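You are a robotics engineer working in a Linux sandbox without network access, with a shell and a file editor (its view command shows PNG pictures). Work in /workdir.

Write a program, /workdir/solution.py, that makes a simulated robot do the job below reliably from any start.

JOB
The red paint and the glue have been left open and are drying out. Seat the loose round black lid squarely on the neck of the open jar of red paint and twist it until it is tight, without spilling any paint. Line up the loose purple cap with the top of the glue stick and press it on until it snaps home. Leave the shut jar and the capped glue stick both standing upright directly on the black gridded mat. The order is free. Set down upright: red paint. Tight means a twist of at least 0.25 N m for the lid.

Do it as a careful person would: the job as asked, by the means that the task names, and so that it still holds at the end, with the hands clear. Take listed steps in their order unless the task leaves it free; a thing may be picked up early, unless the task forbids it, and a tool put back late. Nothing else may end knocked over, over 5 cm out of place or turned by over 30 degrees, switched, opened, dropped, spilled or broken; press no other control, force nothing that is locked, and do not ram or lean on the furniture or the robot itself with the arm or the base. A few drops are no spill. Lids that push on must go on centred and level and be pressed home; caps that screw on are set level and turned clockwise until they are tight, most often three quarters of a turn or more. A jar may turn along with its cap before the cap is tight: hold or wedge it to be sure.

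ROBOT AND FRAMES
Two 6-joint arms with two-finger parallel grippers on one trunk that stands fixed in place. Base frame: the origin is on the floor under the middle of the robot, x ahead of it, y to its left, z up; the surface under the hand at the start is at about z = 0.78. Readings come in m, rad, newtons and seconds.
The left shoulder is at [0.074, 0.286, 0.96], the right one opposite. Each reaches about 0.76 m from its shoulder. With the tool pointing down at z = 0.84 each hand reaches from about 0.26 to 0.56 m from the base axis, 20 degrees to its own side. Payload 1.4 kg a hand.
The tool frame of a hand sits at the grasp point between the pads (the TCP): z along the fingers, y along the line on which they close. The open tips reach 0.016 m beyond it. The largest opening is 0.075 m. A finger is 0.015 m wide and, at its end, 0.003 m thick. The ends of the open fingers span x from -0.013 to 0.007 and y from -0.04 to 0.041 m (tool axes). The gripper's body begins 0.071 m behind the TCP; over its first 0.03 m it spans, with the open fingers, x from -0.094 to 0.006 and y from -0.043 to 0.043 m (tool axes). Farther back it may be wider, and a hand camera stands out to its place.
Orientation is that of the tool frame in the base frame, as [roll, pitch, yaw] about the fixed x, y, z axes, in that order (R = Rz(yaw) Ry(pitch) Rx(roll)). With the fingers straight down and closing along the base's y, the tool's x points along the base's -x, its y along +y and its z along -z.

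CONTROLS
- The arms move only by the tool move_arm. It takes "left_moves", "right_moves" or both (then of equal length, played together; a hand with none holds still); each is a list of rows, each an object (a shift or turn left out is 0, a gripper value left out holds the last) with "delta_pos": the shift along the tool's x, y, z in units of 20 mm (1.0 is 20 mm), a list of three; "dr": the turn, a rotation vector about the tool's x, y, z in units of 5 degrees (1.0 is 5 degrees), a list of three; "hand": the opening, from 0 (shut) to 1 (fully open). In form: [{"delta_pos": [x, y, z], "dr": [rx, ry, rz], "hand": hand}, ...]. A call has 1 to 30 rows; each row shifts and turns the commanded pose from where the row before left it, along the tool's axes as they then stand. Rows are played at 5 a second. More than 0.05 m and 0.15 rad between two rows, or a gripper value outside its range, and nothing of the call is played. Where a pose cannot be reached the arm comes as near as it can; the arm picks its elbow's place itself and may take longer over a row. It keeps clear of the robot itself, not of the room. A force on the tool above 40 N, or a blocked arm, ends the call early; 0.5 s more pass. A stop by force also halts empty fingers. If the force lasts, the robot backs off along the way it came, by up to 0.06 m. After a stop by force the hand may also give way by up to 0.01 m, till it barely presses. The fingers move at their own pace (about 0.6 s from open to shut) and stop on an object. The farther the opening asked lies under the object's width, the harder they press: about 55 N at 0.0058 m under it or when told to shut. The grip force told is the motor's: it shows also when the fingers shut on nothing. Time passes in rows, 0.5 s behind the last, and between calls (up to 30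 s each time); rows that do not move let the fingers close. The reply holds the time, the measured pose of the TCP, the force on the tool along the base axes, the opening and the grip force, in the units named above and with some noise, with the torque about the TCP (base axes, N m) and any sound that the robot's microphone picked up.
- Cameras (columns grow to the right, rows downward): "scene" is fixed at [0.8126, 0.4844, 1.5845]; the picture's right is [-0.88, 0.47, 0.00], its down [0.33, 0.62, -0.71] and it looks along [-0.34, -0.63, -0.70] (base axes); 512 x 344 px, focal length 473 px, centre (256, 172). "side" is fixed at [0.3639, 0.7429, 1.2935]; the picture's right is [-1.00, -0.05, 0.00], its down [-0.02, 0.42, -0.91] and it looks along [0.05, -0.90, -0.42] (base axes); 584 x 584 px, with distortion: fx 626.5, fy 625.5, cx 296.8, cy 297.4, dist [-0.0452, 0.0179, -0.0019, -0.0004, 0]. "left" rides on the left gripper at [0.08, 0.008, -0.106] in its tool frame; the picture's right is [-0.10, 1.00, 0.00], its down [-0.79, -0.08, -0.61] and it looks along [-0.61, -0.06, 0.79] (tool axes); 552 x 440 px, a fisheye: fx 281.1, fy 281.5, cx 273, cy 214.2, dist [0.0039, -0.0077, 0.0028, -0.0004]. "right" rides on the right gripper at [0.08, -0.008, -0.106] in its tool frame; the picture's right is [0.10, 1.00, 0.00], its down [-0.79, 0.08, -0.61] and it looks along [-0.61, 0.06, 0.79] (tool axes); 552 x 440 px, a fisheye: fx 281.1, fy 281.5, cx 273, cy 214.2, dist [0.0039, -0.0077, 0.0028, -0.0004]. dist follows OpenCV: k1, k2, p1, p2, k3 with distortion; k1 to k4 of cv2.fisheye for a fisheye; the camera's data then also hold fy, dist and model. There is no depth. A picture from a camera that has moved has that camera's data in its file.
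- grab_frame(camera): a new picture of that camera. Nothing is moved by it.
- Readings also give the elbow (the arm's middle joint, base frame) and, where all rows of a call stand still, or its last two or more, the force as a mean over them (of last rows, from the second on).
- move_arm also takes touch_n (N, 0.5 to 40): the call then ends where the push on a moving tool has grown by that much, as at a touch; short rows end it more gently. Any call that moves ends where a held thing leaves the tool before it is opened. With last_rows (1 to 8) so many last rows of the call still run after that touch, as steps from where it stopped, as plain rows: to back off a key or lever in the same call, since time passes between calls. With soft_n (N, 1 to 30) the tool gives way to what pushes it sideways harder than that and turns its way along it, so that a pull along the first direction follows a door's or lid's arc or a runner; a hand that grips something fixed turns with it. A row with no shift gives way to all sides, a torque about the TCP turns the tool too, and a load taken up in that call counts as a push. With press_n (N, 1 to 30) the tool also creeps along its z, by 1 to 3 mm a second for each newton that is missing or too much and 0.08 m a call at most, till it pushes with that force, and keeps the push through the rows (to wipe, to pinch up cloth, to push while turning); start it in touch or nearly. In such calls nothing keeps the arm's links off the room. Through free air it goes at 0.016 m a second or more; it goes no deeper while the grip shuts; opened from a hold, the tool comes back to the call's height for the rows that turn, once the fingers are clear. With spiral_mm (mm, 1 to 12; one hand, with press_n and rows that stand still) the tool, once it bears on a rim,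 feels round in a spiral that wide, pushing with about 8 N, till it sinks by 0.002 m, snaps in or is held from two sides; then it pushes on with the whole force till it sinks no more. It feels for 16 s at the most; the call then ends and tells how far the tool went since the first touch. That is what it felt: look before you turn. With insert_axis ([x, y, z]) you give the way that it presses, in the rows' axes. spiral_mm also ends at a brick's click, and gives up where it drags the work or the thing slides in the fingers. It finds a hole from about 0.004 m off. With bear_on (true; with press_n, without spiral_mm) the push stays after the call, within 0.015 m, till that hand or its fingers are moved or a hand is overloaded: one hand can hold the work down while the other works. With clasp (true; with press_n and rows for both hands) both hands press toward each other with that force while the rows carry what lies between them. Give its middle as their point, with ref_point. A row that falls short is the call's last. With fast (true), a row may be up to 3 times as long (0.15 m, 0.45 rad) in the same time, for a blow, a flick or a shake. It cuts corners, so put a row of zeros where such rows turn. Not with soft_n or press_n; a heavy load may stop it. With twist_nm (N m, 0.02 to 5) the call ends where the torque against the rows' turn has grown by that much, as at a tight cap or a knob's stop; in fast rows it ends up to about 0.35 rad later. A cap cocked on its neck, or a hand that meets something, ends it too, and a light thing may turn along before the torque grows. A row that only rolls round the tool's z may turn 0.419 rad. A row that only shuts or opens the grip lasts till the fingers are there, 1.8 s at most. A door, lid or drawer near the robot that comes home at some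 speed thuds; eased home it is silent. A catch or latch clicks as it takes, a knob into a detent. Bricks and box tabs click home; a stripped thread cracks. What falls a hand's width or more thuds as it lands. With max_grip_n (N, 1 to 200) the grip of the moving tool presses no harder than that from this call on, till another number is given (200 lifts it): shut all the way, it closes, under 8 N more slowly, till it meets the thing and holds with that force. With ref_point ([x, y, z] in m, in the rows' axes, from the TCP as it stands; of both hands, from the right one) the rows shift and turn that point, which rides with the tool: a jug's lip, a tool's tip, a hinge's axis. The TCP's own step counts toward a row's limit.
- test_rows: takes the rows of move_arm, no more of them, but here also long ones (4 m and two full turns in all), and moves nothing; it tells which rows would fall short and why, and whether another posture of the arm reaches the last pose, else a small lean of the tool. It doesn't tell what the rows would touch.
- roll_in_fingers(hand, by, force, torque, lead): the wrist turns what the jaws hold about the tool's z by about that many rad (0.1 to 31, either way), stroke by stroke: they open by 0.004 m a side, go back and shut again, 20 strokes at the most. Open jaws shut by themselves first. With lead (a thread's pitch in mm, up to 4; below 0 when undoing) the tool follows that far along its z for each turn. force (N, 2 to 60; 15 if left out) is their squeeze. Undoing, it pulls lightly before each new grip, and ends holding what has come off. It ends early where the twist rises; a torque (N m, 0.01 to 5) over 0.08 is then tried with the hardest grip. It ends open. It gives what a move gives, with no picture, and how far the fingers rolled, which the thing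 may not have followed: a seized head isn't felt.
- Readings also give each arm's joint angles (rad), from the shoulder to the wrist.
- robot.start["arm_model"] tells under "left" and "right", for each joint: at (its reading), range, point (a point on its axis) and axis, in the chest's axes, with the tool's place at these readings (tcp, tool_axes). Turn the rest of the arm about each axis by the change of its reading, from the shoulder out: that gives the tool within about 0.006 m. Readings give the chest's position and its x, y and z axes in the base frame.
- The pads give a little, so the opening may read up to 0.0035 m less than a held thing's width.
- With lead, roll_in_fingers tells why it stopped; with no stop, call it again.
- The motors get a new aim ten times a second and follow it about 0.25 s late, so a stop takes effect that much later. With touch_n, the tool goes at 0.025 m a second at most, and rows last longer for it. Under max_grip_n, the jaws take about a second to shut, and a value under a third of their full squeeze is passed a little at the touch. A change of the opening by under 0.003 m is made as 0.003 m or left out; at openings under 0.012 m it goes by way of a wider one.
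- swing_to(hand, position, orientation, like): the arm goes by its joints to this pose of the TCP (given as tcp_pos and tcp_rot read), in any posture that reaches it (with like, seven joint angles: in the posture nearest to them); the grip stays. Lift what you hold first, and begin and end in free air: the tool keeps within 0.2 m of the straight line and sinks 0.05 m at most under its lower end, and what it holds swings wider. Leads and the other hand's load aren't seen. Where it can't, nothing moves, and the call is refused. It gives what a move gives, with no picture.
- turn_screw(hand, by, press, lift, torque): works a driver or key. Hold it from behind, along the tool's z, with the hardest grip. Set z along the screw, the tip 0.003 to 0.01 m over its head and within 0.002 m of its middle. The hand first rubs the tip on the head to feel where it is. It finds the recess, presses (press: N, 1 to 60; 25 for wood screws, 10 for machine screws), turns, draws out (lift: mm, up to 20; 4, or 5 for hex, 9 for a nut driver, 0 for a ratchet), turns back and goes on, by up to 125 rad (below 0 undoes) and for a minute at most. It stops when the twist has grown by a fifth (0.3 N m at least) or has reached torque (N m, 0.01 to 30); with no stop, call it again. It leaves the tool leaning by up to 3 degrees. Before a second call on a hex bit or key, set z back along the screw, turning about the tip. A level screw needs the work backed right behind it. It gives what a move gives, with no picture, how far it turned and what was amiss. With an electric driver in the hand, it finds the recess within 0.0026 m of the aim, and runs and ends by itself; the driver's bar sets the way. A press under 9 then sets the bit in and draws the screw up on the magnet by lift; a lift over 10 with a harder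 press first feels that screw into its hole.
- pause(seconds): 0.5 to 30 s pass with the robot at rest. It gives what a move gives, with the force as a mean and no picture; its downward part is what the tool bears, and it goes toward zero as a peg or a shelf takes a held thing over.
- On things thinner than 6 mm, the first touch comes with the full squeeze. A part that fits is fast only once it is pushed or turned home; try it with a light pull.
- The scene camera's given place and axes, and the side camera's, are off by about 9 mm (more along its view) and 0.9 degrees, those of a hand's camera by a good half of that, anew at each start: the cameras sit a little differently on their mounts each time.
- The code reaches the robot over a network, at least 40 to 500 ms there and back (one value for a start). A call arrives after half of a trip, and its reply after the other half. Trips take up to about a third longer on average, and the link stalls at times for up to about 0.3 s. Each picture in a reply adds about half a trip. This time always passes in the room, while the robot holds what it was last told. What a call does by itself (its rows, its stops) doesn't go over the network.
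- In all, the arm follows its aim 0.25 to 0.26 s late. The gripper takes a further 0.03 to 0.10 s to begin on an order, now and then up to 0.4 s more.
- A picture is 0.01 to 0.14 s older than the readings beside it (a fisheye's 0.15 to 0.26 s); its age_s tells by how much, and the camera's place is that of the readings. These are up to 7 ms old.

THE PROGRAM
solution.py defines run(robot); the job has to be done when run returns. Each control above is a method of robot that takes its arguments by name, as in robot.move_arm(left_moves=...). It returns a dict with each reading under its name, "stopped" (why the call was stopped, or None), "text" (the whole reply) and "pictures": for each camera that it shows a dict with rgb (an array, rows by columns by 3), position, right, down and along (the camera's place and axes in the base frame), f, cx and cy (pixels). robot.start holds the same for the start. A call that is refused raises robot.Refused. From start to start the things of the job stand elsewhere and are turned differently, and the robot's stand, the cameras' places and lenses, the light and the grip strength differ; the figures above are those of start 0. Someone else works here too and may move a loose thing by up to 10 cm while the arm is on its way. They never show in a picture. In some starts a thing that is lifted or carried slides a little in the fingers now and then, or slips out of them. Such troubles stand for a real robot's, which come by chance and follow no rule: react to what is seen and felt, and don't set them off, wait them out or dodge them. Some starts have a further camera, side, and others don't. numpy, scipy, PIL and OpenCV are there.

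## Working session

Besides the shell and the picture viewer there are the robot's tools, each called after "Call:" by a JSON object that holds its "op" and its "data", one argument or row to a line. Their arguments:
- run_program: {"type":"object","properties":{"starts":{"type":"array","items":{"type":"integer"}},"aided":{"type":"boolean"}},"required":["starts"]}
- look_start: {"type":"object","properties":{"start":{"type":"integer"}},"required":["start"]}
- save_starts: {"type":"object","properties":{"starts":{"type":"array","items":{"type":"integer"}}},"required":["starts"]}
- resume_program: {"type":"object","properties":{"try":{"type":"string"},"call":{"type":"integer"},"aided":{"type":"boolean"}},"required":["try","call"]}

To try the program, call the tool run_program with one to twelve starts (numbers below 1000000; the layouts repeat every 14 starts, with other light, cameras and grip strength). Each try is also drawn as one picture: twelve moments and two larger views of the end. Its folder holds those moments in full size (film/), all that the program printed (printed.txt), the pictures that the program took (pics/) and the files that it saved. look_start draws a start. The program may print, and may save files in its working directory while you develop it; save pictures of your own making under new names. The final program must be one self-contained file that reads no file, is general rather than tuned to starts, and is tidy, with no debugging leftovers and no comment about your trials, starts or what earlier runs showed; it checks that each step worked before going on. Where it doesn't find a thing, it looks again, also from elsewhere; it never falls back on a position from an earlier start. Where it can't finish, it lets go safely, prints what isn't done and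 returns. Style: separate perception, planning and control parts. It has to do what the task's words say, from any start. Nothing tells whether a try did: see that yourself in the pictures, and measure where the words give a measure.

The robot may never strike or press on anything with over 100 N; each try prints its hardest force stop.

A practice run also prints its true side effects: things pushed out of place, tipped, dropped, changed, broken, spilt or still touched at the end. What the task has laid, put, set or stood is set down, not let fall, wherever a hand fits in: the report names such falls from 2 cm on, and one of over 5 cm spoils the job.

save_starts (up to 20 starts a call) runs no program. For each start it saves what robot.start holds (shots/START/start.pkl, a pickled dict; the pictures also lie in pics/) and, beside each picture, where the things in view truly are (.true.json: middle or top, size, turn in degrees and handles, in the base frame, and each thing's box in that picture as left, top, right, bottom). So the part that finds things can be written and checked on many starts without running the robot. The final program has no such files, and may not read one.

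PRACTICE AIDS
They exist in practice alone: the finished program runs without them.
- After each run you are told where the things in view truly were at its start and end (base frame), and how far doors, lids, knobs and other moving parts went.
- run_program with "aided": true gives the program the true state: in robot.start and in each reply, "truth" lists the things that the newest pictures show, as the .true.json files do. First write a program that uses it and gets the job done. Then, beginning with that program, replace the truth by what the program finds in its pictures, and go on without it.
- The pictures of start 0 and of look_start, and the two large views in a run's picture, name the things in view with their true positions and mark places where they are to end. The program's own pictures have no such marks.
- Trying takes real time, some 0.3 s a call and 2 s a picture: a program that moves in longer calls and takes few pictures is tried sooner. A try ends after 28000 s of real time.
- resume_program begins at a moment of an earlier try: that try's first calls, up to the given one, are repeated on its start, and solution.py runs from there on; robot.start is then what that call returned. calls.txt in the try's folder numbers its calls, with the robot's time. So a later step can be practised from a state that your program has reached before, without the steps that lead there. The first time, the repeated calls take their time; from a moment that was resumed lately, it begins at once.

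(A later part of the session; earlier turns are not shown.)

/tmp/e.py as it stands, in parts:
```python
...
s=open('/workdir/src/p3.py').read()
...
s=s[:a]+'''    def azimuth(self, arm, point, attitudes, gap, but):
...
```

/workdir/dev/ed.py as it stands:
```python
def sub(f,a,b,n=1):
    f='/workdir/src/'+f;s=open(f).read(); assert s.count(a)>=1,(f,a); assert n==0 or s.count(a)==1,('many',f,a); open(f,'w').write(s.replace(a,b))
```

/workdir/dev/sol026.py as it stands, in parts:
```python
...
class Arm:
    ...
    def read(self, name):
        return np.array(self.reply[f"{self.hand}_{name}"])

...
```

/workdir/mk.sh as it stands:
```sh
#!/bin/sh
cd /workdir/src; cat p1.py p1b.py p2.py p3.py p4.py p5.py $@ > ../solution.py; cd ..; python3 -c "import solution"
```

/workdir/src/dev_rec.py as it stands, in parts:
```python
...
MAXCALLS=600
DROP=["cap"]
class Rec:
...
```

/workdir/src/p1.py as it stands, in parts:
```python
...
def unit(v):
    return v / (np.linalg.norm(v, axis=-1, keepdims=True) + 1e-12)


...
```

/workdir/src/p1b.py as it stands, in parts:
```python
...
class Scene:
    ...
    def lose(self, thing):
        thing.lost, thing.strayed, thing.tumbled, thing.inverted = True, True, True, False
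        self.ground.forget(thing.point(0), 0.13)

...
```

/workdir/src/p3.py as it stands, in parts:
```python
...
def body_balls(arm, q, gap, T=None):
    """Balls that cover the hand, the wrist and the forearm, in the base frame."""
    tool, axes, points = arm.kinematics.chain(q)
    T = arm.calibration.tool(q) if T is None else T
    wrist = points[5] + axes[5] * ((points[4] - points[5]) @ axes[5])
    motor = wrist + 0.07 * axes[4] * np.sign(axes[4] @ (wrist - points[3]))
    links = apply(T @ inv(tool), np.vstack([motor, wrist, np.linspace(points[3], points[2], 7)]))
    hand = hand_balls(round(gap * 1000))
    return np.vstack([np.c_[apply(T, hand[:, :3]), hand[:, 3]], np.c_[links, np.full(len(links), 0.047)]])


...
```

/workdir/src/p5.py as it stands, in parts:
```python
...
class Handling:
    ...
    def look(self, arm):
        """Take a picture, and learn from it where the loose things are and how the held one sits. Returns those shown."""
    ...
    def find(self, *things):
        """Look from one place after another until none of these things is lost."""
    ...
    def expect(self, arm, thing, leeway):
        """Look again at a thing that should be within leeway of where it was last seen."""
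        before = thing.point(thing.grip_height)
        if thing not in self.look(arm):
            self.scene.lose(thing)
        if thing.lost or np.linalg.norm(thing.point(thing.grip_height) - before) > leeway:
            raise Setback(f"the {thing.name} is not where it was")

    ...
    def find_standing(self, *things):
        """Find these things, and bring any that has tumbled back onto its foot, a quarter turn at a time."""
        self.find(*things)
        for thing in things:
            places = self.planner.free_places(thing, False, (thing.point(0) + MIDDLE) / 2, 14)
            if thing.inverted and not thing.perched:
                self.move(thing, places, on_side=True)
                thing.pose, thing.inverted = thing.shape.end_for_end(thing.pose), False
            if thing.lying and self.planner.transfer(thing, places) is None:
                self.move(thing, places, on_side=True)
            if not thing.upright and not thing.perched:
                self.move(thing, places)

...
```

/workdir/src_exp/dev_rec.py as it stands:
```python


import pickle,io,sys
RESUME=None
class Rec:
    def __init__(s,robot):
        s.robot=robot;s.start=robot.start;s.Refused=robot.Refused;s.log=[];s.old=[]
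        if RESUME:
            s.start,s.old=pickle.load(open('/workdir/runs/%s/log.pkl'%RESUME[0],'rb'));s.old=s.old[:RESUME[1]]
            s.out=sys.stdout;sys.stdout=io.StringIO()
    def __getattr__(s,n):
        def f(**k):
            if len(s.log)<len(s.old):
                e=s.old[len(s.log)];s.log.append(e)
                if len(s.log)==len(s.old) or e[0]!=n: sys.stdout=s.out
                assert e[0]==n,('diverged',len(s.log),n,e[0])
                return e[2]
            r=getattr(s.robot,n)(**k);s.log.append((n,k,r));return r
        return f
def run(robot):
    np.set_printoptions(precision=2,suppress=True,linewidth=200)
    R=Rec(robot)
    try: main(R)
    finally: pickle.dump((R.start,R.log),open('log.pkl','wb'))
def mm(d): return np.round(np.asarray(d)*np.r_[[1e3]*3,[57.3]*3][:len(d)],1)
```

View /workdir/runs/026_start26/film/03_95s.png

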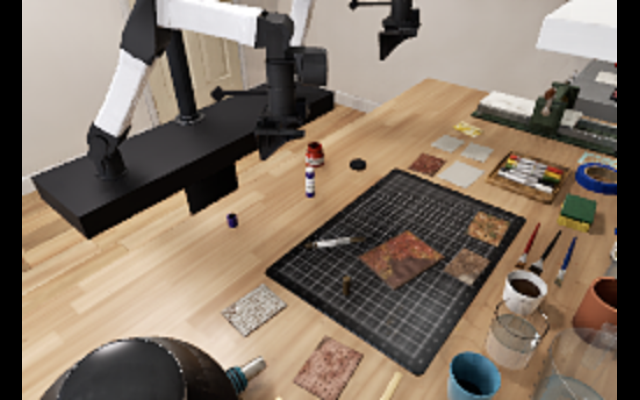

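```bash
cd /workdir; python3 - <<'E'
import sys;sys.path.insert(0,'dev')
from ed import sub
sub('p3.py','motor = wrist + 0.07 * axes[4] * np.sign(axes[4] @ (wrist - points[3]))','motor = wrist + 0.07 * unit(points[4] - wrist)')
sub('p5.py','''        if thing not in self.look(arm):
            self.scene.lose(thing)
        if thing.lost or''','''        if thing not in self.look(arm) and not thing.inverted:      # a dark hollow spoils the outline from near by
            self.scene.lose(thing)
        if thing.lost or''')
sub('p5.py','''        """Find these things, and bring any that has tumbled back onto its foot, a quarter turn at a time."""
        self.find(*things)
        for thing in things:
''','''        """Find these things, and bring any that has tumbled back onto its foot, a quarter turn at a time.

        A top that is stood up may turn out to be upside down, hence the second round."""
        self.find(*things)
        for thing in things * 2:
''')
sub('dev_rec.py','DROP=["cap"]','DROP=[]')
E
grep -n "def \|^class " src/p1.py | sed -n 1,200p | wc -l; sed -n 316,338p src/p1.py; cat src/p1.py src/p1b.py src/p[2-5].py | awk '{ if (length($0)>120) n++; if (length($0)>130) m++ } END {print NR,n,m}'
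```

```text
55


def match_edges(picture, shape, T, reach, others=()):
    """Find the thing's colour edges within reach pixels of where pose T puts them.

    Returns the edge points (own frame), the pixels found, the edges' normals, and how many were looked for."""
    eye = apply(inv(T), picture.T[:3, 3])
    points, along = shape.edges(eye, 2.5 * np.linalg.norm(eye) / picture.focal[0])
    uv = picture.project(apply(T, points))
    tangent = unit(picture.project(apply(T, points + 1e-4 * along)) - uv)
    normal = np.c_[-tangent[:, 1], tangent[:, 0]]
    scene = [(shape, T)] + list(others)
    near, far = ([cast_scene(picture, scene, uv + s * d * normal) for s in (-1, 1)] for d in (0.1, 1.8))
    distance = np.linalg.norm(points - eye, axis=1)
    keep = ((near[0][0] != near[1][0]) & (near[0][0] == far[0][0]) & (near[1][0] == far[1][0])
            & (np.minimum(near[0][1], near[1][1]) > 0.96 * distance)
            & (sample(picture.clear, uv) > 0.99))
    points, uv, normal = points[keep], uv[keep], normal[keep]
    sides = [near[0][0][keep], near[1][0][keep]]
    steps = np.arange(-np.ceil(reach) - 2, np.ceil(reach) + 2.1, 0.5)
    line = uv[:, None] + normal[:, None] * steps[:, None]
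    rgb, colours = sample(picture.rgb, line, True), sample(picture.colours, line)
    strength = np.linalg.norm(rgb[:, 5:-3] - rgb[:, 3:-5], axis=-1) + np.linalg.norm(rgb[:, 6:-2] - rgb[:, 2:-6], axis=-1) / 2
1999 45 4
```

```bash
cd /workdir; ./mk.sh dev_rec.py; cp solution.py dev/sol027.py
```

```text
(no output)
```

Call:
{"op": "run_program", "data": {
  "starts": [32,33,34,35,36,37,38,39,40,41,42,43],
  "aided": true
}}

```text
start 32: the program ran to its end; ended at 448 s after 201 calls; force stops 0; side effects: none; picture: runs/027_start32/film.png
truly, at the start (base frame, m): brick red paint jar middle [0.471, -0.02, 0.809], turned -17.0 degrees; glass craft mat top [0.695, -0.05, 0.786], turned -90.0 degrees; glue stick middle [0.382, 0.002, 0.82], turned 47.0 degrees; glue stick cap middle [0.43, -0.2, 0.793], turned -90.0 degrees; lid middle [0.43, 0.15, 0.786], turned -90.0 degrees; brown crayon twist knob middle [0.547, -0.194, 0.794], turned to 1260.0 degrees (shut 0.0, open 1260.0); brown crayon middle [0.579, -0.154, 0.794], turned -129.0 degrees; brown crayon stick middle [0.613, -0.112, 0.794], slid to 0.028 (shut 0.0, open 0.028); wet paste panel middle [0.57, -0.375, 0.782], turned -96.0 degrees; glazed brick panel middle [0.575, 0.28, 0.782], turned -85.0 degrees
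truly, at the end (base frame, m): brick red paint jar middle [0.584, 0.038, 0.815], turned -63.0 degrees; glass craft mat top [0.695, -0.05, 0.786], turned -90.0 degrees; glue stick middle [0.563, 0.149, 0.826], turned 73.0 degrees; blank grey board middle [0.565, 0.43, 0.781], turned -93.0 degrees; wet paste panel middle [0.57, -0.375, 0.782], turned -96.0 degrees; paste spreader middle [0.575, 0.55, 0.784], turned -12.0 degrees; glazed brick panel middle [0.575, 0.28, 0.782], turned -85.0 degrees; glue stick cap middle [0.563, 0.149, 0.862], turned -36.0 degrees; heat tool switch middle [0.645, -0.591, 0.84], slid to -0.0 (shut 0.0, open 0.014); brown crayon twist knob middle [0.547, -0.194, 0.794], turned to 1260.0 degrees (shut 0.0, open 1260.0); blank grey board middle [0.655, 0.435, 0.781], turned -86.0 degrees; heat tool middle [0.649, -0.574, 0.807], turned -102.0 degrees; backing board middle [0.67, 0.295, 0.781], turned -94.0 degrees; brown crayon middle [0.579, -0.154, 0.794], turned -129.0 degrees; brown crayon cap middle [0.68, -0.24, 0.806], turned -90.0 degrees
truly, parts that move: brown crayon twist knob turns from 0 (shut) to 1260 (open) degrees: 1260 at the start, 1260 to 1260 on the way, 1260 at the end; brown crayon stick slides from 0 (shut) to 28 (open) mm: 28 at the start, 28 to 28 on the way, 28 at the end; heat tool switch slides from 0 (shut) to 14 (open) mm: -0 at the start, -0 to -0 on the way, -0 at the end; white crayon twist knob turns from 0 (shut) to 1260 (open) degrees: 630 at the start, 630 to 630 on the way, 630 at the end; black crayon twist knob turns from 0 (shut) to 1260 (open) degrees: 630 at the start, 630 to 630 on the way, 630 at the end
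Done: jar and glue stick are shut and stand on the mat.

start 33: the program ran to its end; ended at 431 s after 241 calls; force stops 0; side effects: none; picture: runs/027_start33/film.png
truly, at the start (base frame, m): brick red paint jar middle [0.426, 0.023, 0.809], turned -143.0 degrees; glass craft mat top [0.695, -0.1, 0.786], turned -90.0 degrees; glue stick middle [0.364, -0.158, 0.82], turned -145.0 degrees; glue stick cap middle [0.43, -0.25, 0.793], turned -90.0 degrees; brown crayon twist knob middle [0.547, -0.244, 0.794], turned to 1260.0 degrees (shut 0.0, open 1260.0); brown crayon middle [0.579, -0.204, 0.794], turned -129.0 degrees; blank grey board middle [0.565, 0.38, 0.781], turned -93.0 degrees; brown crayon stick middle [0.613, -0.162, 0.794], slid to 0.028 (shut 0.0, open 0.028); paste spreader middle [0.575, 0.5, 0.784], turned -12.0 degrees; wet paste panel middle [0.57, -0.425, 0.782], turned -96.0 degrees; lid middle [0.43, 0.1, 0.786], turned -90.0 degrees; brown crayon cap middle [0.68, -0.29, 0.806], turned -90.0 degrees; glazed brick panel middle [0.575, 0.23, 0.782], turned -85.0 degrees; blank grey board middle [0.655, 0.385, 0.781], turned -86.0 degrees
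truly, at the end (base frame, m): brick red paint jar middle [0.584, -0.075, 0.815], turned 145.0 degrees; glass craft mat top [0.695, -0.1, 0.786], turned -90.0 degrees; glue stick middle [0.567, -0.305, 0.826], turned -169.0 degrees; glue stick cap middle [0.567, -0.305, 0.862], turned -96.0 degrees; wet paste panel middle [0.57, -0.425, 0.782], turned -96.0 degrees; blank grey board middle [0.565, 0.38, 0.781], turned -93.0 degrees; brown crayon twist knob middle [0.547, -0.244, 0.794], turned to 1260.0 degrees (shut 0.0, open 1260.0); brown crayon middle [0.579, -0.204, 0.794], turned -129.0 degrees; glazed brick panel middle [0.575, 0.23, 0.782], turned -85.0 degrees; blank grey board middle [0.655, 0.385, 0.781], turned -86.0 degrees; brown crayon cap middle [0.68, -0.29, 0.806], turned -90.0 degrees; heat tool switch middle [0.645, -0.641, 0.84], slid to -0.0 (shut 0.0, open 0.014); heat tool middle [0.649, -0.624, 0.807], turned -102.0 degrees; brown crayon stick middle [0.613, -0.162, 0.794], slid to 0.028 (shut 0.0, open 0.028); backing board middle [0.67, 0.245, 0.781], turned -94.0 degrees; press crank middle [0.765, 0.557, 0.92], turned to 0.0 degrees (shut -10.0, open 739.0)
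truly, parts that move: brown crayon twist knob turns from 0 (shut) to 1260 (open) degrees: 1260 at the start, 1260 to 1260 on the way, 1260 at the end; brown crayon stick slides from 0 (shut) to 28 (open) mm: 28 at the start, 28 to 28 on the way, 28 at the end; heat tool switch slides from 0 (shut) to 14 (open) mm: -0 at the start, -0 to -0 on the way, -0 at the end; white crayon twist knob turns from 0 (shut) to 1260 (open) degrees: 630 at the start, 630 to 630 on the way, 630 at the end; black crayon twist knob turns from 0 (shut) to 1260 (open) degrees: 630 at the start, 630 to 630 on the way, 630 at the end; press crank turns from -10 (shut) to 739 (open) degrees: 0 at the start, 0 to 0 on the way, 0 at the end
Done: jar and glue stick are shut and stand on the mat.

start 34: the program ran to its end; ended at 395 s after 203 calls; force stops 0; side effects: none; picture: runs/027_start34/film.png
truly, at the start (base frame, m): brick red paint jar middle [0.412, 0.118, 0.809], turned -66.0 degrees; glass craft mat top [0.745, 0.0, 0.786], turned -90.0 degrees; glue stick middle [0.451, 0.011, 0.82], turned 53.0 degrees; lid middle [0.48, 0.2, 0.786], turned -90.0 degrees; glue stick cap middle [0.48, -0.15, 0.793], turned -90.0 degrees; brown crayon twist knob middle [0.597, -0.144, 0.794], turned to 1260.0 degrees (shut 0.0, open 1260.0); brown crayon middle [0.63, -0.103, 0.794], turned -129.0 degrees; glazed brick panel middle [0.625, 0.33, 0.782], turned -85.0 degrees
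truly, at the end (base frame, m): brick red paint jar middle [0.636, 0.023, 0.815], turned -119.0 degrees; glass craft mat top [0.745, 0.0, 0.786], turned -90.0 degrees; glue stick middle [0.614, 0.134, 0.826], turned 73.0 degrees; blank grey board middle [0.615, 0.48, 0.781], turned -93.0 degrees; glazed brick panel middle [0.625, 0.33, 0.782], turned -85.0 degrees; wet paste panel middle [0.62, -0.325, 0.782], turned -96.0 degrees; heat tool switch middle [0.696, -0.541, 0.84], slid to -0.0 (shut 0.0, open 0.014); paste spreader middle [0.625, 0.6, 0.784], turned -12.0 degrees; glue stick cap middle [0.614, 0.134, 0.862], turned -51.0 degrees; heat tool middle [0.699, -0.524, 0.807], turned -102.0 degrees; blank grey board middle [0.705, 0.485, 0.781], turned -86.0 degrees; brown crayon twist knob middle [0.597, -0.144, 0.794], turned to 1260.0 degrees (shut 0.0, open 1260.0); backing board middle [0.72, 0.345, 0.781], turned -94.0 degrees
truly, parts that move: brown crayon twist knob turns from 0 (shut) to 1260 (open) degrees: 1260 at the start, 1260 to 1260 on the way, 1260 at the end; heat tool switch slides from 0 (shut) to 14 (open) mm: -0 at the start, -0 to -0 on the way, -0 at the end; brown crayon stick slides from 0 (shut) to 28 (open) mm: 28 at the start, 28 to 28 on the way, 28 at the end; white crayon twist knob turns from 0 (shut) to 1260 (open) degrees: 630 at the start, 630 to 630 on the way, 630 at the end
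Done: jar and glue stick are shut and stand on the mat.

start 35: the program ran to its end; ended at 389 s after 202 calls; force stops 0; side effects: none; picture: runs/027_start35/film.png
truly, at the start (base frame, m): brick red paint jar middle [0.329, -0.081, 0.809], turned 20.0 degrees; glass craft mat top [0.645, -0.1, 0.786], turned -90.0 degrees; glue stick middle [0.406, -0.114, 0.82], turned 60.0 degrees; glue stick cap middle [0.38, -0.25, 0.793], turned -90.0 degrees; lid middle [0.38, 0.1, 0.786], turned -90.0 degrees; brown crayon twist knob middle [0.497, -0.244, 0.794], turned to 1260.0 degrees (shut 0.0, open 1260.0); brown crayon middle [0.529, -0.204, 0.794], turned -129.0 degrees; brown crayon stick middle [0.563, -0.162, 0.794], slid to 0.028 (shut 0.0, open 0.028); wet paste panel middle [0.52, -0.425, 0.782], turned -96.0 degrees; brown crayon cap middle [0.63, -0.29, 0.806], turned -90.0 degrees; glazed brick panel middle [0.525, 0.23, 0.782], turned -85.0 degrees; ruined brick wall panel middle [0.663, -0.145, 0.79], turned -104.0 degrees; glass craft mat middle [0.645, -0.1, 0.783], turned -90.0 degrees
truly, at the end (base frame, m): brick red paint jar middle [0.535, 0.088, 0.815], turned -1.0 degrees; glass craft mat top [0.645, -0.1, 0.786], turned -90.0 degrees; glue stick middle [0.512, -0.113, 0.826], turned 69.0 degrees; wet paste panel middle [0.52, -0.425, 0.782], turned -96.0 degrees; blank grey board middle [0.515, 0.38, 0.781], turned -93.0 degrees; paste spreader middle [0.525, 0.5, 0.784], turned -12.0 degrees; brown crayon twist knob middle [0.497, -0.244, 0.794], turned to 1260.0 degrees (shut 0.0, open 1260.0); blank grey board middle [0.605, 0.385, 0.781], turned -86.0 degrees; glazed brick panel middle [0.525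, 0.23, 0.782], turned -85.0 degrees; brown crayon middle [0.529, -0.204, 0.794], turned -129.0 degrees; heat tool switch middle [0.595, -0.641, 0.84], slid to -0.0 (shut 0.0, open 0.014); brown crayon cap middle [0.63, -0.29, 0.806], turned -90.0 degrees; glue stick cap middle [0.512, -0.113, 0.862], turned -61.0 degrees; heat tool middle [0.599, -0.624, 0.807], turned -102.0 degrees; press crank middle [0.715, 0.557, 0.92], turned to 0.0 degrees (shut -10.0, open 739.0); brown crayon stick middle [0.563, -0.162, 0.794], slid to 0.028 (shut 0.0, open 0.028)
truly, parts that move: brown crayon twist knob turns from 0 (shut) to 1260 (open) degrees: 1260 at the start, 1260 to 1260 on the way, 1260 at the end; brown crayon stick slides from 0 (shut) to 28 (open) mm: 28 at the start, 28 to 28 on the way, 28 at the end; heat tool switch slides from 0 (shut) to 14 (open) mm: -0 at the start, -0 to -0 on the way, -0 at the end; press crank turns from -10 (shut) to 739 (open) degrees: 0 at the start, 0 to 0 on the way, 0 at the end; white crayon twist knob turns from 0 (shut) to 1260 (open) degrees: 630 at the start, 630 to 630 on the way, 630 at the end; black crayon twist knob turns from 0 (shut) to 1260 (open) degrees: 630 at the start, 630 to 630 on the way, 630 at the end
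Done: jar and glue stick are shut and stand on the mat.

start 36: the program ran to its end; ended at 405 s after 213 calls; force stops 0; side effects: none; picture: runs/027_start36/film.png
truly, at the start (base frame, m): brick red paint jar middle [0.357, 0.055, 0.809], turned -69.0 degrees; glass craft mat top [0.695, -0.05, 0.786], turned -90.0 degrees; glue stick middle [0.349, -0.133, 0.82], turned -13.0 degrees; glue stick cap middle [0.43, -0.2, 0.793], turned -90.0 degrees; lid middle [0.43, 0.15, 0.786], turned -90.0 degrees; brown crayon twist knob middle [0.547, -0.194, 0.794], turned to 1260.0 degrees (shut 0.0, open 1260.0); brown crayon middle [0.579, -0.154, 0.794], turned -129.0 degrees; brown crayon stick middle [0.613, -0.112, 0.794], slid to 0.028 (shut 0.0, open 0.028); wet paste panel middle [0.57, -0.375, 0.782], turned -96.0 degrees; glazed brick panel middle [0.575, 0.28, 0.782], turned -85.0 degrees; brown crayon cap middle [0.68, -0.24, 0.806], turned -90.0 degrees
truly, at the end (base frame, m): brick red paint jar middle [0.578, 0.135, 0.815], turned -101.0 degrees; glass craft mat top [0.695, -0.05, 0.786], turned -90.0 degrees; glue stick middle [0.569, -0.253, 0.826], turned -37.0 degrees; glue stick cap middle [0.569, -0.253, 0.862], turned -99.0 degrees; blank grey board middle [0.565, 0.43, 0.781], turned -93.0 degrees; wet paste panel middle [0.57, -0.375, 0.782], turned -96.0 degrees; paste spreader middle [0.575, 0.55, 0.784], turned -12.0 degrees; glazed brick panel middle [0.575, 0.28, 0.782], turned -85.0 degrees; brown crayon twist knob middle [0.547, -0.194, 0.794], turned to 1260.0 degrees (shut 0.0, open 1260.0); heat tool switch middle [0.645, -0.591, 0.84], slid to -0.0 (shut 0.0, open 0.014); blank grey board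 middle [0.655, 0.435, 0.781], turned -86.0 degrees; heat tool middle [0.649, -0.574, 0.807], turned -102.0 degrees; lid middle [0.578, 0.135, 0.841], turned -49.0 degrees; backing board middle [0.67, 0.295, 0.781], turned -94.0 degrees; brown crayon middle [0.579, -0.154, 0.794], turned -129.0 degrees; brown crayon cap middle [0.68, -0.24, 0.806], turned -90.0 degrees
truly, parts that move: brown crayon twist knob turns from 0 (shut) to 1260 (open) degrees: 1260 at the start, 1260 to 1260 on the way, 1260 at the end; brown crayon stick slides from 0 (shut) to 28 (open) mm: 28 at the start, 28 to 28 on the way, 28 at the end; heat tool switch slides from 0 (shut) to 14 (open) mm: -0 at the start, -0 to -0 on the way, -0 at the end; white crayon twist knob turns from 0 (shut) to 1260 (open) degrees: 630 at the start, 630 to 630 on the way, 630 at the end; black crayon twist knob turns from 0 (shut) to 1260 (open) degrees: 630 at the start, 630 to 630 on the way, 630 at the end
Done: jar and glue stick are shut and stand on the mat.

start 37: the program ran to its end; ended at 361 s after 207 calls; force stops 0; side effects: none; picture: runs/027_start37/film.png
truly, at the start (base frame, m): brick red paint jar middle [0.45, 0.078, 0.809], turned 96.0 degrees; glass craft mat top [0.695, -0.05, 0.786], turned -90.0 degrees; glue stick middle [0.473, -0.186, 0.82], turned -60.0 degrees; glue stick cap middle [0.43, -0.2, 0.793], turned -90.0 degrees; brown crayon twist knob middle [0.547, -0.194, 0.794], turned to 1260.0 degrees (shut 0.0, open 1260.0); brown crayon middle [0.579, -0.154, 0.794], turned -129.0 degrees; blank grey board middle [0.565, 0.43, 0.781], turned -93.0 degrees; brown crayon stick middle [0.613, -0.112, 0.794], slid to 0.028 (shut 0.0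, open 0.028); paste spreader middle [0.575, 0.55, 0.784], turned -12.0 degrees; lid middle [0.43, 0.15, 0.786], turned -90.0 degrees; glazed brick panel middle [0.575, 0.28, 0.782], turned -85.0 degrees; wet paste panel middle [0.57, -0.375, 0.782], turned -96.0 degrees; brown crayon cap middle [0.68, -0.24, 0.806], turned -90.0 degrees
truly, at the end (base frame, m): brick red paint jar middle [0.583, 0.14, 0.815], turned 52.0 degrees; glass craft mat top [0.695, -0.05, 0.786], turned -90.0 degrees; glue stick middle [0.584, -0.248, 0.826], turned -70.0 degrees; blank grey board middle [0.565, 0.43, 0.781], turned -93.0 degrees; glue stick cap middle [0.584, -0.248, 0.862], turned -99.0 degrees; wet paste panel middle [0.57, -0.375, 0.782], turned -96.0 degrees; paste spreader middle [0.575, 0.55, 0.784], turned -12.0 degrees; glazed brick panel middle [0.575, 0.28, 0.782], turned -85.0 degrees; brown crayon twist knob middle [0.547, -0.194, 0.794], turned to 1260.0 degrees (shut 0.0, open 1260.0); heat tool switch middle [0.645, -0.591, 0.84], slid to -0.0 (shut 0.0, open 0.014); blank grey board middle [0.655, 0.435, 0.781], turned -86.0 degrees; heat tool middle [0.649, -0.574, 0.807], turned -102.0 degrees; lid middle [0.583, 0.14, 0.841], turned -7.0 degrees; brown crayon middle [0.579, -0.154, 0.794], turned -129.0 degrees; backing board middle [0.67, 0.295, 0.781], turned -94.0 degrees; brown crayon cap middle [0.68, -0.24, 0.806], turned -90.0 degrees
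truly, parts that move: brown crayon twist knob turns from 0 (shut) to 1260 (open) degrees: 1260 at the start, 1260 to 1260 on the way, 1260 at the end; brown crayon stick slides from 0 (shut) to 28 (open) mm: 28 at the start, 28 to 28 on the way, 28 at the end; heat tool switch slides from 0 (shut) to 14 (open) mm: -0 at the start, -0 to -0 on the way, -0 at the end; white crayon twist knob turns from 0 (shut) to 1260 (open) degrees: 630 at the start, 630 to 630 on the way, 630 at the end; black crayon twist knob turns from 0 (shut) to 1260 (open) degrees: 630 at the start, 630 to 630 on the way, 630 at the end
Done: jar and glue stick are shut and stand on the mat.

start 38: the program ran to its end; ended at 409 s after 219 calls; force stops 0; side effects: none; picture: runs/027_start38/film.png
truly, at the start (base frame, m): brick red paint jar middle [0.439, -0.016, 0.809], turned -107.0 degrees; glass craft mat top [0.695, 0.0, 0.786], turned -90.0 degrees; glue stick middle [0.479, -0.13, 0.82], turned -132.0 degrees; glue stick cap middle [0.43, -0.15, 0.793], turned -90.0 degrees; lid middle [0.43, 0.2, 0.786], turned -90.0 degrees; brown crayon twist knob middle [0.547, -0.144, 0.794], turned to 1260.0 degrees (shut 0.0, open 1260.0); brown crayon middle [0.579, -0.104, 0.794], turned -129.0 degrees; brown crayon stick middle [0.613, -0.062, 0.794], slid to 0.028 (shut 0.0, open 0.028); wet paste panel middle [0.57, -0.325, 0.782], turned -96.0 degrees; brown crayon cap middle [0.68, -0.19, 0.806], turned -90.0 degrees
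truly, at the end (base frame, m): brick red paint jar middle [0.585, 0.154, 0.815], turned -137.0 degrees; glass craft mat top [0.695, 0.0, 0.786], turned -90.0 degrees; glue stick middle [0.563, -0.204, 0.826], turned -143.0 degrees; blank grey board middle [0.565, 0.48, 0.781], turned -93.0 degrees; glazed brick panel middle [0.575, 0.33, 0.782], turned -85.0 degrees; wet paste panel middle [0.57, -0.325, 0.782], turned -96.0 degrees; glue stick cap middle [0.563, -0.204, 0.862], turned -101.0 degrees; heat tool switch middle [0.645, -0.541, 0.84], slid to -0.0 (shut 0.0, open 0.014); paste spreader middle [0.575, 0.6, 0.784], turned -12.0 degrees; heat tool middle [0.649, -0.524, 0.807], turned -102.0 degrees; blank grey board middle [0.655, 0.485, 0.781], turned -86.0 degrees; lid middle [0.585, 0.154, 0.841], turned -54.0 degrees; backing board middle [0.67, 0.345, 0.781], turned -94.0 degrees; brown crayon twist knob middle [0.547, -0.144, 0.794], turned to 1260.0 degrees (shut 0.0, open 1260.0)
truly, parts that move: brown crayon twist knob turns from 0 (shut) to 1260 (open) degrees: 1260 at the start, 1260 to 1260 on the way, 1260 at the end; brown crayon stick slides from 0 (shut) to 28 (open) mm: 28 at the start, 28 to 28 on the way, 28 at the end; heat tool switch slides from 0 (shut) to 14 (open) mm: -0 at the start, -0 to -0 on the way, -0 at the end; white crayon twist knob turns from 0 (shut) to 1260 (open) degrees: 630 at the start, 630 to 630 on the way, 630 at the end; black crayon twist knob turns from 0 (shut) to 1260 (open) degrees: 630 at the start, 630 to 630 on the way, 630 at the end
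Done: jar and glue stick are shut and stand on the mat.

start 39: the program ran to its end; ended at 451 s after 221 calls; force stops 0; side effects: none; picture: runs/027_start39/film.png
truly, at the start (base frame, m): brick red paint jar middle [0.41, -0.037, 0.809], turned 153.0 degrees; glass craft mat top [0.695, -0.05, 0.786], turned -90.0 degrees; glue stick middle [0.43, -0.14, 0.82], turned -38.0 degrees; glue stick cap middle [0.43, -0.2, 0.793], turned -90.0 degrees; lid middle [0.43, 0.15, 0.786], turned -90.0 degrees; brown crayon twist knob middle [0.547, -0.194, 0.794], turned to 1260.0 degrees (shut 0.0, open 1260.0); brown crayon middle [0.579, -0.154, 0.794], turned -129.0 degrees; brown crayon stick middle [0.613, -0.112, 0.794], slid to 0.028 (shut 0.0, open 0.028); wet paste panel middle [0.57, -0.375, 0.782], turned -96.0 degrees; glazed brick panel middle [0.575, 0.28, 0.782], turned -85.0 degrees; brown crayon cap middle [0.68, -0.24, 0.806], turned -90.0 degrees
truly, at the end (base frame, m): brick red paint jar middle [0.579, 0.124, 0.815], turned 126.0 degrees; glass craft mat top [0.695, -0.05, 0.786], turned -90.0 degrees; glue stick middle [0.569, -0.253, 0.826], turned -56.0 degrees; glue stick cap middle [0.569, -0.253, 0.862], turned -24.0 degrees; blank grey board middle [0.565, 0.43, 0.781], turned -93.0 degrees; wet paste panel middle [0.57, -0.375, 0.782], turned -96.0 degrees; paste spreader middle [0.575, 0.55, 0.784], turned -12.0 degrees; glazed brick panel middle [0.575, 0.28, 0.782], turned -85.0 degrees; brown crayon twist knob middle [0.547, -0.194, 0.794], turned to 1260.0 degrees (shut 0.0, open 1260.0); heat tool switch middle [0.645, -0.591, 0.84], slid to -0.0 (shut 0.0, open 0.014); blank grey board middle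 [0.655, 0.435, 0.781], turned -86.0 degrees; heat tool middle [0.649, -0.574, 0.807], turned -102.0 degrees; lid middle [0.579, 0.124, 0.841], turned -49.0 degrees; brown crayon middle [0.579, -0.154, 0.794], turned -129.0 degrees; backing board middle [0.67, 0.295, 0.781], turned -94.0 degrees; brown crayon cap middle [0.68, -0.24, 0.806], turned -90.0 degrees
truly, parts that move: brown crayon twist knob turns from 0 (shut) to 1260 (open) degrees: 1260 at the start, 1260 to 1260 on the way, 1260 at the end; brown crayon stick slides from 0 (shut) to 28 (open) mm: 28 at the start, 28 to 28 on the way, 28 at the end; heat tool switch slides from 0 (shut) to 14 (open) mm: -0 at the start, -0 to -0 on the way, -0 at the end; white crayon twist knob turns from 0 (shut) to 1260 (open) degrees: 630 at the start, 630 to 630 on the way, 630 at the end; black crayon twist knob turns from 0 (shut) to 1260 (open) degrees: 630 at the start, 630 to 630 on the way, 630 at the end
Done: jar and glue stick are shut and stand on the mat.

start 40: the program ran to its end; ended at 429 s after 206 calls; force stops 0; side effects: none; picture: runs/027_start40/film.png
truly, at the start (base frame, m): brick red paint jar middle [0.326, 0.137, 0.809], turned 9.0 degrees; glass craft mat top [0.695, 0.0, 0.786], turned -90.0 degrees; glue stick middle [0.415, 0.014, 0.82], turned 38.0 degrees; lid middle [0.43, 0.2, 0.786], turned -90.0 degrees; glue stick cap middle [0.43, -0.15, 0.793], turned -90.0 degrees; brown crayon twist knob middle [0.547, -0.144, 0.794], turned to 1260.0 degrees (shut 0.0, open 1260.0); brown crayon middle [0.579, -0.104, 0.794], turned -129.0 degrees; glazed brick panel middle [0.575, 0.33, 0.782], turned -85.0 degrees; brown crayon stick middle [0.613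, -0.062, 0.794], slid to 0.028 (shut 0.0, open 0.028)
truly, at the end (base frame, m): brick red paint jar middle [0.583, 0.07, 0.815], turned -35.0 degrees; glass craft mat top [0.695, 0.0, 0.786], turned -90.0 degrees; glue stick middle [0.563, 0.18, 0.826], turned 64.0 degrees; blank grey board middle [0.565, 0.48, 0.781], turned -93.0 degrees; glazed brick panel middle [0.575, 0.33, 0.782], turned -85.0 degrees; wet paste panel middle [0.57, -0.325, 0.782], turned -96.0 degrees; glue stick cap middle [0.563, 0.18, 0.862], turned -45.0 degrees; heat tool switch middle [0.645, -0.541, 0.84], slid to -0.0 (shut 0.0, open 0.014); heat tool middle [0.649, -0.524, 0.807], turned -102.0 degrees; paste spreader middle [0.575, 0.6, 0.784], turned -12.0 degrees; blank grey board middle [0.655, 0.485, 0.781], turned -86.0 degrees; backing board middle [0.67, 0.345, 0.781], turned -94.0 degrees; brown crayon twist knob middle [0.547, -0.144, 0.794], turned to 1260.0 degrees (shut 0.0, open 1260.0)
truly, parts that move: brown crayon twist knob turns from 0 (shut) to 1260 (open) degrees: 1260 at the start, 1260 to 1260 on the way, 1260 at the end; brown crayon stick slides from 0 (shut) to 28 (open) mm: 28 at the start, 28 to 28 on the way, 28 at the end; heat tool switch slides from 0 (shut) to 14 (open) mm: -0 at the start, -0 to -0 on the way, -0 at the end; white crayon twist knob turns from 0 (shut) to 1260 (open) degrees: 630 at the start, 630 to 630 on the way, 630 at the end; black crayon twist knob turns from 0 (shut) to 1260 (open) degrees: 630 at the start, 630 to 630 on the way, 630 at the end
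Done: jar and glue stick are shut and stand on the mat.

start 41: the program ran to its end; ended at 470 s after 208 calls; force stops 0; side effects: none; picture: runs/027_start41/film.png
truly, at the start (base frame, m): brick red paint jar middle [0.413, -0.018, 0.809], turned 45.0 degrees; glass craft mat top [0.695, -0.05, 0.786], turned -90.0 degrees; glue stick middle [0.421, -0.136, 0.82], turned 106.0 degrees; glue stick cap middle [0.43, -0.2, 0.793], turned -90.0 degrees; lid middle [0.43, 0.15, 0.786], turned -90.0 degrees; brown crayon twist knob middle [0.547, -0.194, 0.794], turned to 1260.0 degrees (shut 0.0, open 1260.0); brown crayon middle [0.579, -0.154, 0.794], turned -129.0 degrees; brown crayon stick middle [0.613, -0.112, 0.794], slid to 0.028 (shut 0.0, open 0.028); wet paste panel middle [0.57, -0.375, 0.782], turned -96.0 degrees; glazed brick panel middle [0.575, 0.28, 0.782], turned -85.0 degrees
truly, at the end (base frame, m): brick red paint jar middle [0.58, 0.124, 0.815], turned 16.0 degrees; glass craft mat top [0.695, -0.05, 0.786], turned -90.0 degrees; glue stick middle [0.566, -0.254, 0.826], turned 87.0 degrees; glue stick cap middle [0.566, -0.254, 0.862], turned -40.0 degrees; blank grey board middle [0.565, 0.43, 0.781], turned -93.0 degrees; wet paste panel middle [0.57, -0.375, 0.782], turned -96.0 degrees; paste spreader middle [0.575, 0.55, 0.784], turned -12.0 degrees; glazed brick panel middle [0.575, 0.28, 0.782], turned -85.0 degrees; heat tool switch middle [0.645, -0.591, 0.84], slid to -0.0 (shut 0.0, open 0.014); brown crayon twist knob middle [0.547, -0.194, 0.794], turned to 1260.0 degrees (shut 0.0, open 1260.0); blank grey board middle [0.655, 0.435, 0.781], turned -86.0 degrees; heat tool middle [0.649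, -0.574, 0.807], turned -102.0 degrees; lid middle [0.58, 0.124, 0.841], turned -48.0 degrees; backing board middle [0.67, 0.295, 0.781], turned -94.0 degrees; brown crayon middle [0.579, -0.154, 0.794], turned -129.0 degrees; brown crayon cap middle [0.68, -0.24, 0.806], turned -90.0 degrees
truly, parts that move: brown crayon twist knob turns from 0 (shut) to 1260 (open) degrees: 1260 at the start, 1260 to 1260 on the way, 1260 at the end; brown crayon stick slides from 0 (shut) to 28 (open) mm: 28 at the start, 28 to 28 on the way, 28 at the end; heat tool switch slides from 0 (shut) to 14 (open) mm: -0 at the start, -0 to -0 on the way, -0 at the end; white crayon twist knob turns from 0 (shut) to 1260 (open) degrees: 630 at the start, 630 to 630 on the way, 630 at the end; black crayon twist knob turns from 0 (shut) to 1260 (open) degrees: 630 at the start, 630 to 630 on the way, 630 at the end
Done: jar and glue stick are shut and stand on the mat.

start 42: the program ran to its end; ended at 544 s after 266 calls; force stops 0; side effects: none; picture: runs/027_start42/film.png
truly, at the start (base frame, m): brick red paint jar middle [0.373, -0.089, 0.809], turned 8.0 degrees; glass craft mat top [0.695, -0.1, 0.786], turned -90.0 degrees; glue stick middle [0.354, -0.172, 0.82], turned 173.0 degrees; glue stick cap middle [0.43, -0.25, 0.793], turned -90.0 degrees; lid middle [0.43, 0.1, 0.786], turned -90.0 degrees; brown crayon twist knob middle [0.547, -0.244, 0.794], turned to 1260.0 degrees (shut 0.0, open 1260.0); brown crayon middle [0.579, -0.204, 0.794], turned -129.0 degrees; brown crayon stick middle [0.613, -0.162, 0.794], slid to 0.028 (shut 0.0, open 0.028); wet paste panel middle [0.57, -0.425, 0.782], turned -96.0 degrees; glazed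 brick panel middle [0.575, 0.23, 0.782], turned -85.0 degrees; brown crayon cap middle [0.68, -0.29, 0.806], turned -90.0 degrees
truly, at the end (base frame, m): brick red paint jar middle [0.585, 0.087, 0.815], turned -17.0 degrees; glass craft mat top [0.695, -0.1, 0.786], turned -90.0 degrees; glue stick middle [0.565, -0.122, 0.826], turned 168.0 degrees; wet paste panel middle [0.57, -0.425, 0.782], turned -96.0 degrees; blank grey board middle [0.565, 0.38, 0.781], turned -93.0 degrees; brown crayon twist knob middle [0.547, -0.244, 0.794], turned to 1260.0 degrees (shut 0.0, open 1260.0); glazed brick panel middle [0.575, 0.23, 0.782], turned -85.0 degrees; brown crayon middle [0.579, -0.204, 0.794], turned -129.0 degrees; blank grey board middle [0.655, 0.385, 0.781], turned -86.0 degrees; glue stick cap middle [0.565, -0.122, 0.862], turned -79.0 degrees; brown crayon cap middle [0.68, -0.29, 0.806], turned -90.0 degrees; heat tool middle [0.649, -0.624, 0.807], turned -102.0 degrees; brown crayon stick middle [0.613, -0.162, 0.794], slid to 0.028 (shut 0.0, open 0.028); backing board middle [0.67, 0.245, 0.781], turned -94.0 degrees
truly, parts that move: brown crayon twist knob turns from 0 (shut) to 1260 (open) degrees: 1260 at the start, 1260 to 1260 on the way, 1260 at the end; brown crayon stick slides from 0 (shut) to 28 (open) mm: 28 at the start, 28 to 28 on the way, 28 at the end; heat tool switch slides from 0 (shut) to 14 (open) mm: -0 at the start, -0 to -0 on the way, -0 at the end; white crayon twist knob turns from 0 (shut) to 1260 (open) degrees: 630 at the start, 630 to 630 on the way, 630 at the end; press crank turns from -10 (shut) to 739 (open) degrees: 0 at the start, 0 to 0 on the way, 0 at the end; black crayon twist knob turns from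 0 (shut) to 1260 (open) degrees: 630 at the start, 630 to 630 on the way, 630 at the end
Done: jar and glue stick are shut and stand on the mat.

start 43: the program ran to its end; ended at 432 s after 227 calls; force stops 0; side effects: none; picture: runs/027_start43/film.png
truly, at the start (base frame, m): brick red paint jar middle [0.403, -0.006, 0.809], turned 116.0 degrees; glass craft mat top [0.645, -0.05, 0.786], turned -90.0 degrees; glue stick middle [0.426, -0.149, 0.82], turned -133.0 degrees; glue stick cap middle [0.38, -0.2, 0.793], turned -90.0 degrees; lid middle [0.38, 0.15, 0.786], turned -90.0 degrees; brown crayon twist knob middle [0.497, -0.194, 0.794], turned to 1260.0 degrees (shut 0.0, open 1260.0); brown crayon middle [0.529, -0.154, 0.794], turned -129.0 degrees; brown crayon stick middle [0.563, -0.112, 0.794], slid to 0.028 (shut 0.0, open 0.028); wet paste panel middle [0.52, -0.375, 0.782], turned -96.0 degrees; glazed brick panel middle [0.525, 0.28, 0.782], turned -85.0 degrees; brown crayon cap middle [0.63, -0.24, 0.806], turned -90.0 degrees
truly, at the end (base frame, m): brick red paint jar middle [0.533, 0.111, 0.815], turned 131.0 degrees; glass craft mat top [0.645, -0.05, 0.786], turned -90.0 degrees; glue stick middle [0.545, -0.247, 0.826], turned -148.0 degrees; blank grey board middle [0.515, 0.43, 0.781], turned -93.0 degrees; wet paste panel middle [0.52, -0.375, 0.782], turned -96.0 degrees; glue stick cap middle [0.545, -0.247, 0.862], turned -131.0 degrees; paste spreader middle [0.525, 0.55, 0.784], turned -12.0 degrees; glazed brick panel middle [0.525, 0.28, 0.782], turned -85.0 degrees; heat tool switch middle [0.595, -0.591, 0.84], slid to -0.0 (shut 0.0, open 0.014); brown crayon twist knob middle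 [0.497, -0.194, 0.794], turned to 1260.0 degrees (shut 0.0, open 1260.0); blank grey board middle [0.605, 0.435, 0.781], turned -86.0 degrees; heat tool middle [0.599, -0.574, 0.807], turned -102.0 degrees; backing board middle [0.62, 0.295, 0.781], turned -94.0 degrees; brown crayon cap middle [0.63, -0.24, 0.806], turned -90.0 degrees; brown crayon middle [0.529, -0.154, 0.794], turned -129.0 degrees; lid middle [0.533, 0.111, 0.841], turned -2.0 degrees
truly, parts that move: brown crayon twist knob turns from 0 (shut) to 1260 (open) degrees: 1260 at the start, 1260 to 1260 on the way, 1260 at the end; brown crayon stick slides from 0 (shut) to 28 (open) mm: 28 at the start, 28 to 28 on the way, 28 at the end; heat tool switch slides from 0 (shut) to 14 (open) mm: -0 at the start, -0 to -0 on the way, -0 at the end; white crayon twist knob turns from 0 (shut) to 1260 (open) degrees: 630 at the start, 630 to 630 on the way, 630 at the end; press crank turns from -10 (shut) to 739 (open) degrees: 0 at the start, 0 to 0 on the way, 0 at the end
Setback: the left arm stopped: stopped in row 11 (left hand): the held thing left the tool; the commanded pose
Done: jar and glue stick are shut and stand on the mat.
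```

```bash
cd /workdir; cat > dev/summ.py <<'E'
import sys,glob,re,pickle,numpy as np
for d in sorted(glob.glob('/workdir/runs/%s_*'%sys.argv[1]),key=lambda s:int(s.split('start')[-1])):
    L=open(d+'/dev.txt').read().split('\n')
    low=[l for l in L if l.startswith('  lower')]
    tw=[l.split()[3] for l in L if ' twist ' in l]
    ev=[re.sub(r'.*\[','',l)[:40] for l in L if l.startswith('   !!') and 'heard: snap' not in l]
    snap=[L[i+1].split()[2] for i,l in enumerate(L) if 'snap' in l and '!!' in l and L[i+1].startswith('  bear')]
    e=np.array([[float(x) for x in m.split()] for l in L for m in re.findall(r'e\[([^\]]*)\]',l)] or [[0,0,0]])
    print(d.split('start')[-1],'cap',sum(' cap ' in l for l in low),'lid',sum(' lid ' in l for l in low),'snap',snap,'tw',tw,'moves',sum(l.startswith('>') and ' move ' in l for l in L),'slip',sum('SLIP' in l for l in L),'nolock',sum('nolock' in l for l in L),'emax %.1f'%np.abs(e).max(),'rej',sum(len(re.findall(r'(?:jar|stick|lid|cap) -\d+/\d+/\d+/(?:100|[6-9]\d)',l)) for l in L),ev)
E
python3 dev/summ.py 027; n=$(grep -n Setback runs/027_start43/dev.txt | cut -d: -f1); sed -n "$((n-8)),$((n+22))p" runs/027_start43/dev.txt | cut -c1-230
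```

```text
32 cap 1 lid 1 snap ['13'] tw ['0.516'] moves 2 slip 0 nolock 1 emax 2.6 rej 0 []
33 cap 4 lid 1 snap ['13'] tw ['0.501'] moves 3 slip 0 nolock 1 emax 3.6 rej 0 []
34 cap 1 lid 2 snap ['13'] tw ['0.505'] moves 2 slip 0 nolock 3 emax 2.9 rej 0 []
35 cap 1 lid 1 snap ['13'] tw ['0.540'] moves 2 slip 0 nolock 4 emax 4.7 rej 0 []
36 cap 1 lid 2 snap ['18'] tw ['0.561'] moves 2 slip 0 nolock 4 emax 5.2 rej 0 []
37 cap 1 lid 2 snap ['13'] tw ['0.506'] moves 2 slip 0 nolock 1 emax 3.5 rej 0 []
38 cap 2 lid 1 snap ['13'] tw ['0.577'] moves 2 slip 0 nolock 2 emax 2.8 rej 0 []
39 cap 1 lid 1 snap ['13'] tw ['0.728'] moves 3 slip 0 nolock 1 emax 3.5 rej 2 []
40 cap 1 lid 1 snap ['13'] tw ['0.821'] moves 2 slip 0 nolock 2 emax 4.2 rej 1 []
41 cap 1 lid 1 snap ['13'] tw ['0.740'] moves 3 slip 0 nolock 1 emax 41.7 rej 0 []
42 cap 4 lid 4 snap ['8'] tw ['0.718'] moves 2 slip 0 nolock 2 emax 3.2 rej 0 []
43 cap 2 lid 1 snap ['13'] tw ['0.776'] moves 3 slip 0 nolock 0 emax 2.2 rej 1 ["'stopped in row 11 (left hand): the held"]
  look 190 l lock 0.7/0.2 | jar +194/83/96/100 e[-0.2 1.4 -0.2] | stick +49/73/88/91 e[0.9 -0.2 -0.2]
  settle 2 [0.1 -2.2 -3.1] -> [-0.3 -0.3 -0.2 0.1 0.0 0.0]
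> 192 take left paint jar
> 194 lift left
  look 196 l lock 0.4/0.1 | jar* 156>163/166 e[0.6 1.2 -0.9] t1/1 | stick +32/89/79/45 e[0.9 -0.2 -0.2]
  = 196 transfer (left None None [0.53 0.12 0.79] -0.366) 0.0s
> 196 bring left [0.53 0.12 0.8 ] -0.366 False
   !! 197 move_arm stopped in row 11 (left hand): the held thing left the tool; the commanded pose is now the measured one ['stopped in row 11 (left hand): the held thing left the tool; the commanded pose is now the measured one']
Setback: the left arm stopped: stopped in row 11 (left hand): the held thing left the tool; the commanded pose is now the measured one.
> 197 clear_hands
> 202 find paint jar
  look 204 l lock 0.6/0.1 | jar +95/77/92/100 +97/78/92/100 e[-0.6 0.5 -0.0] | stick +25/86/71/38 e[0.9 -0.2 -0.2]
> 204 move paint jar <8>
  = 204 transfer (left 0.454 -1.143 [0.53 0.12 0.79] -0.104) 0.2s
> 204 reach left paint jar 0.058 -1.143 0.454 0.067
  look 206 l lock 0.1/0.2 | jar +157/83/91/100 +159/84/91/100 +151/80/91/100 e[-0.3 1.1 -0.0] | stick +48/69/77/100 e[0.9 -0.2 -0.2]
  look 208 l lock 0.5/0.2 | jar +167/72/87/100 +166/72/87/100 +168/73/87/100 e[-0.3 0.9 -0.1] | stick +46/74/77/87 e[0.9 -0.2 -0.2]
  settle 2 [-0.2 -1.9 -4.9] -> [-0.1 -0.8 0.4 0.3 -0.1 -0.0]
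> 210 take left paint jar
> 212 lift left
  look 214 l lock 0.5/0.1 | jar* 146>145/144 e[-0.4 1.3 -0.1] t1/1 | stick +52/80/78/91 e[0.9 -0.2 -0.2]
  = 214 transfer (left None None [0.53 0.12 0.79] -0.104) 0.0s
> 214 bring left [0.53 0.12 0.8 ] -0.104 False
> 215 set_down left [0.53 0.12 0.79] -0.104 False
  look 216 l lock 0.5/0.1 | jar* 136>132/129 e[-0.2 -0.1 -0.4] t1/2
> 218 release left
  look 221 l lock 0.4/0.1 | jar +128/66/95/100 e[-0.2 0.4 0.0] | stick +32/86/88/48 e[0.9 -0.2 -0.2]
> 221 inspect
  look 223 l lock 0.8/0.1 | jar +90/68/92/100 e[-0.2 0.4 0.0] | stick +54/84/83/100 e[0.9 -0.2 -0.2]
  look 226 r lock 0.6/0.1 | jar +75/77/85/100 e[-0.2 0.4 0.0] | stick +83/82/95/100 e[0.9 -0.2 -0.2]
Done: jar and glue stick are shut and stand on the mat.
```

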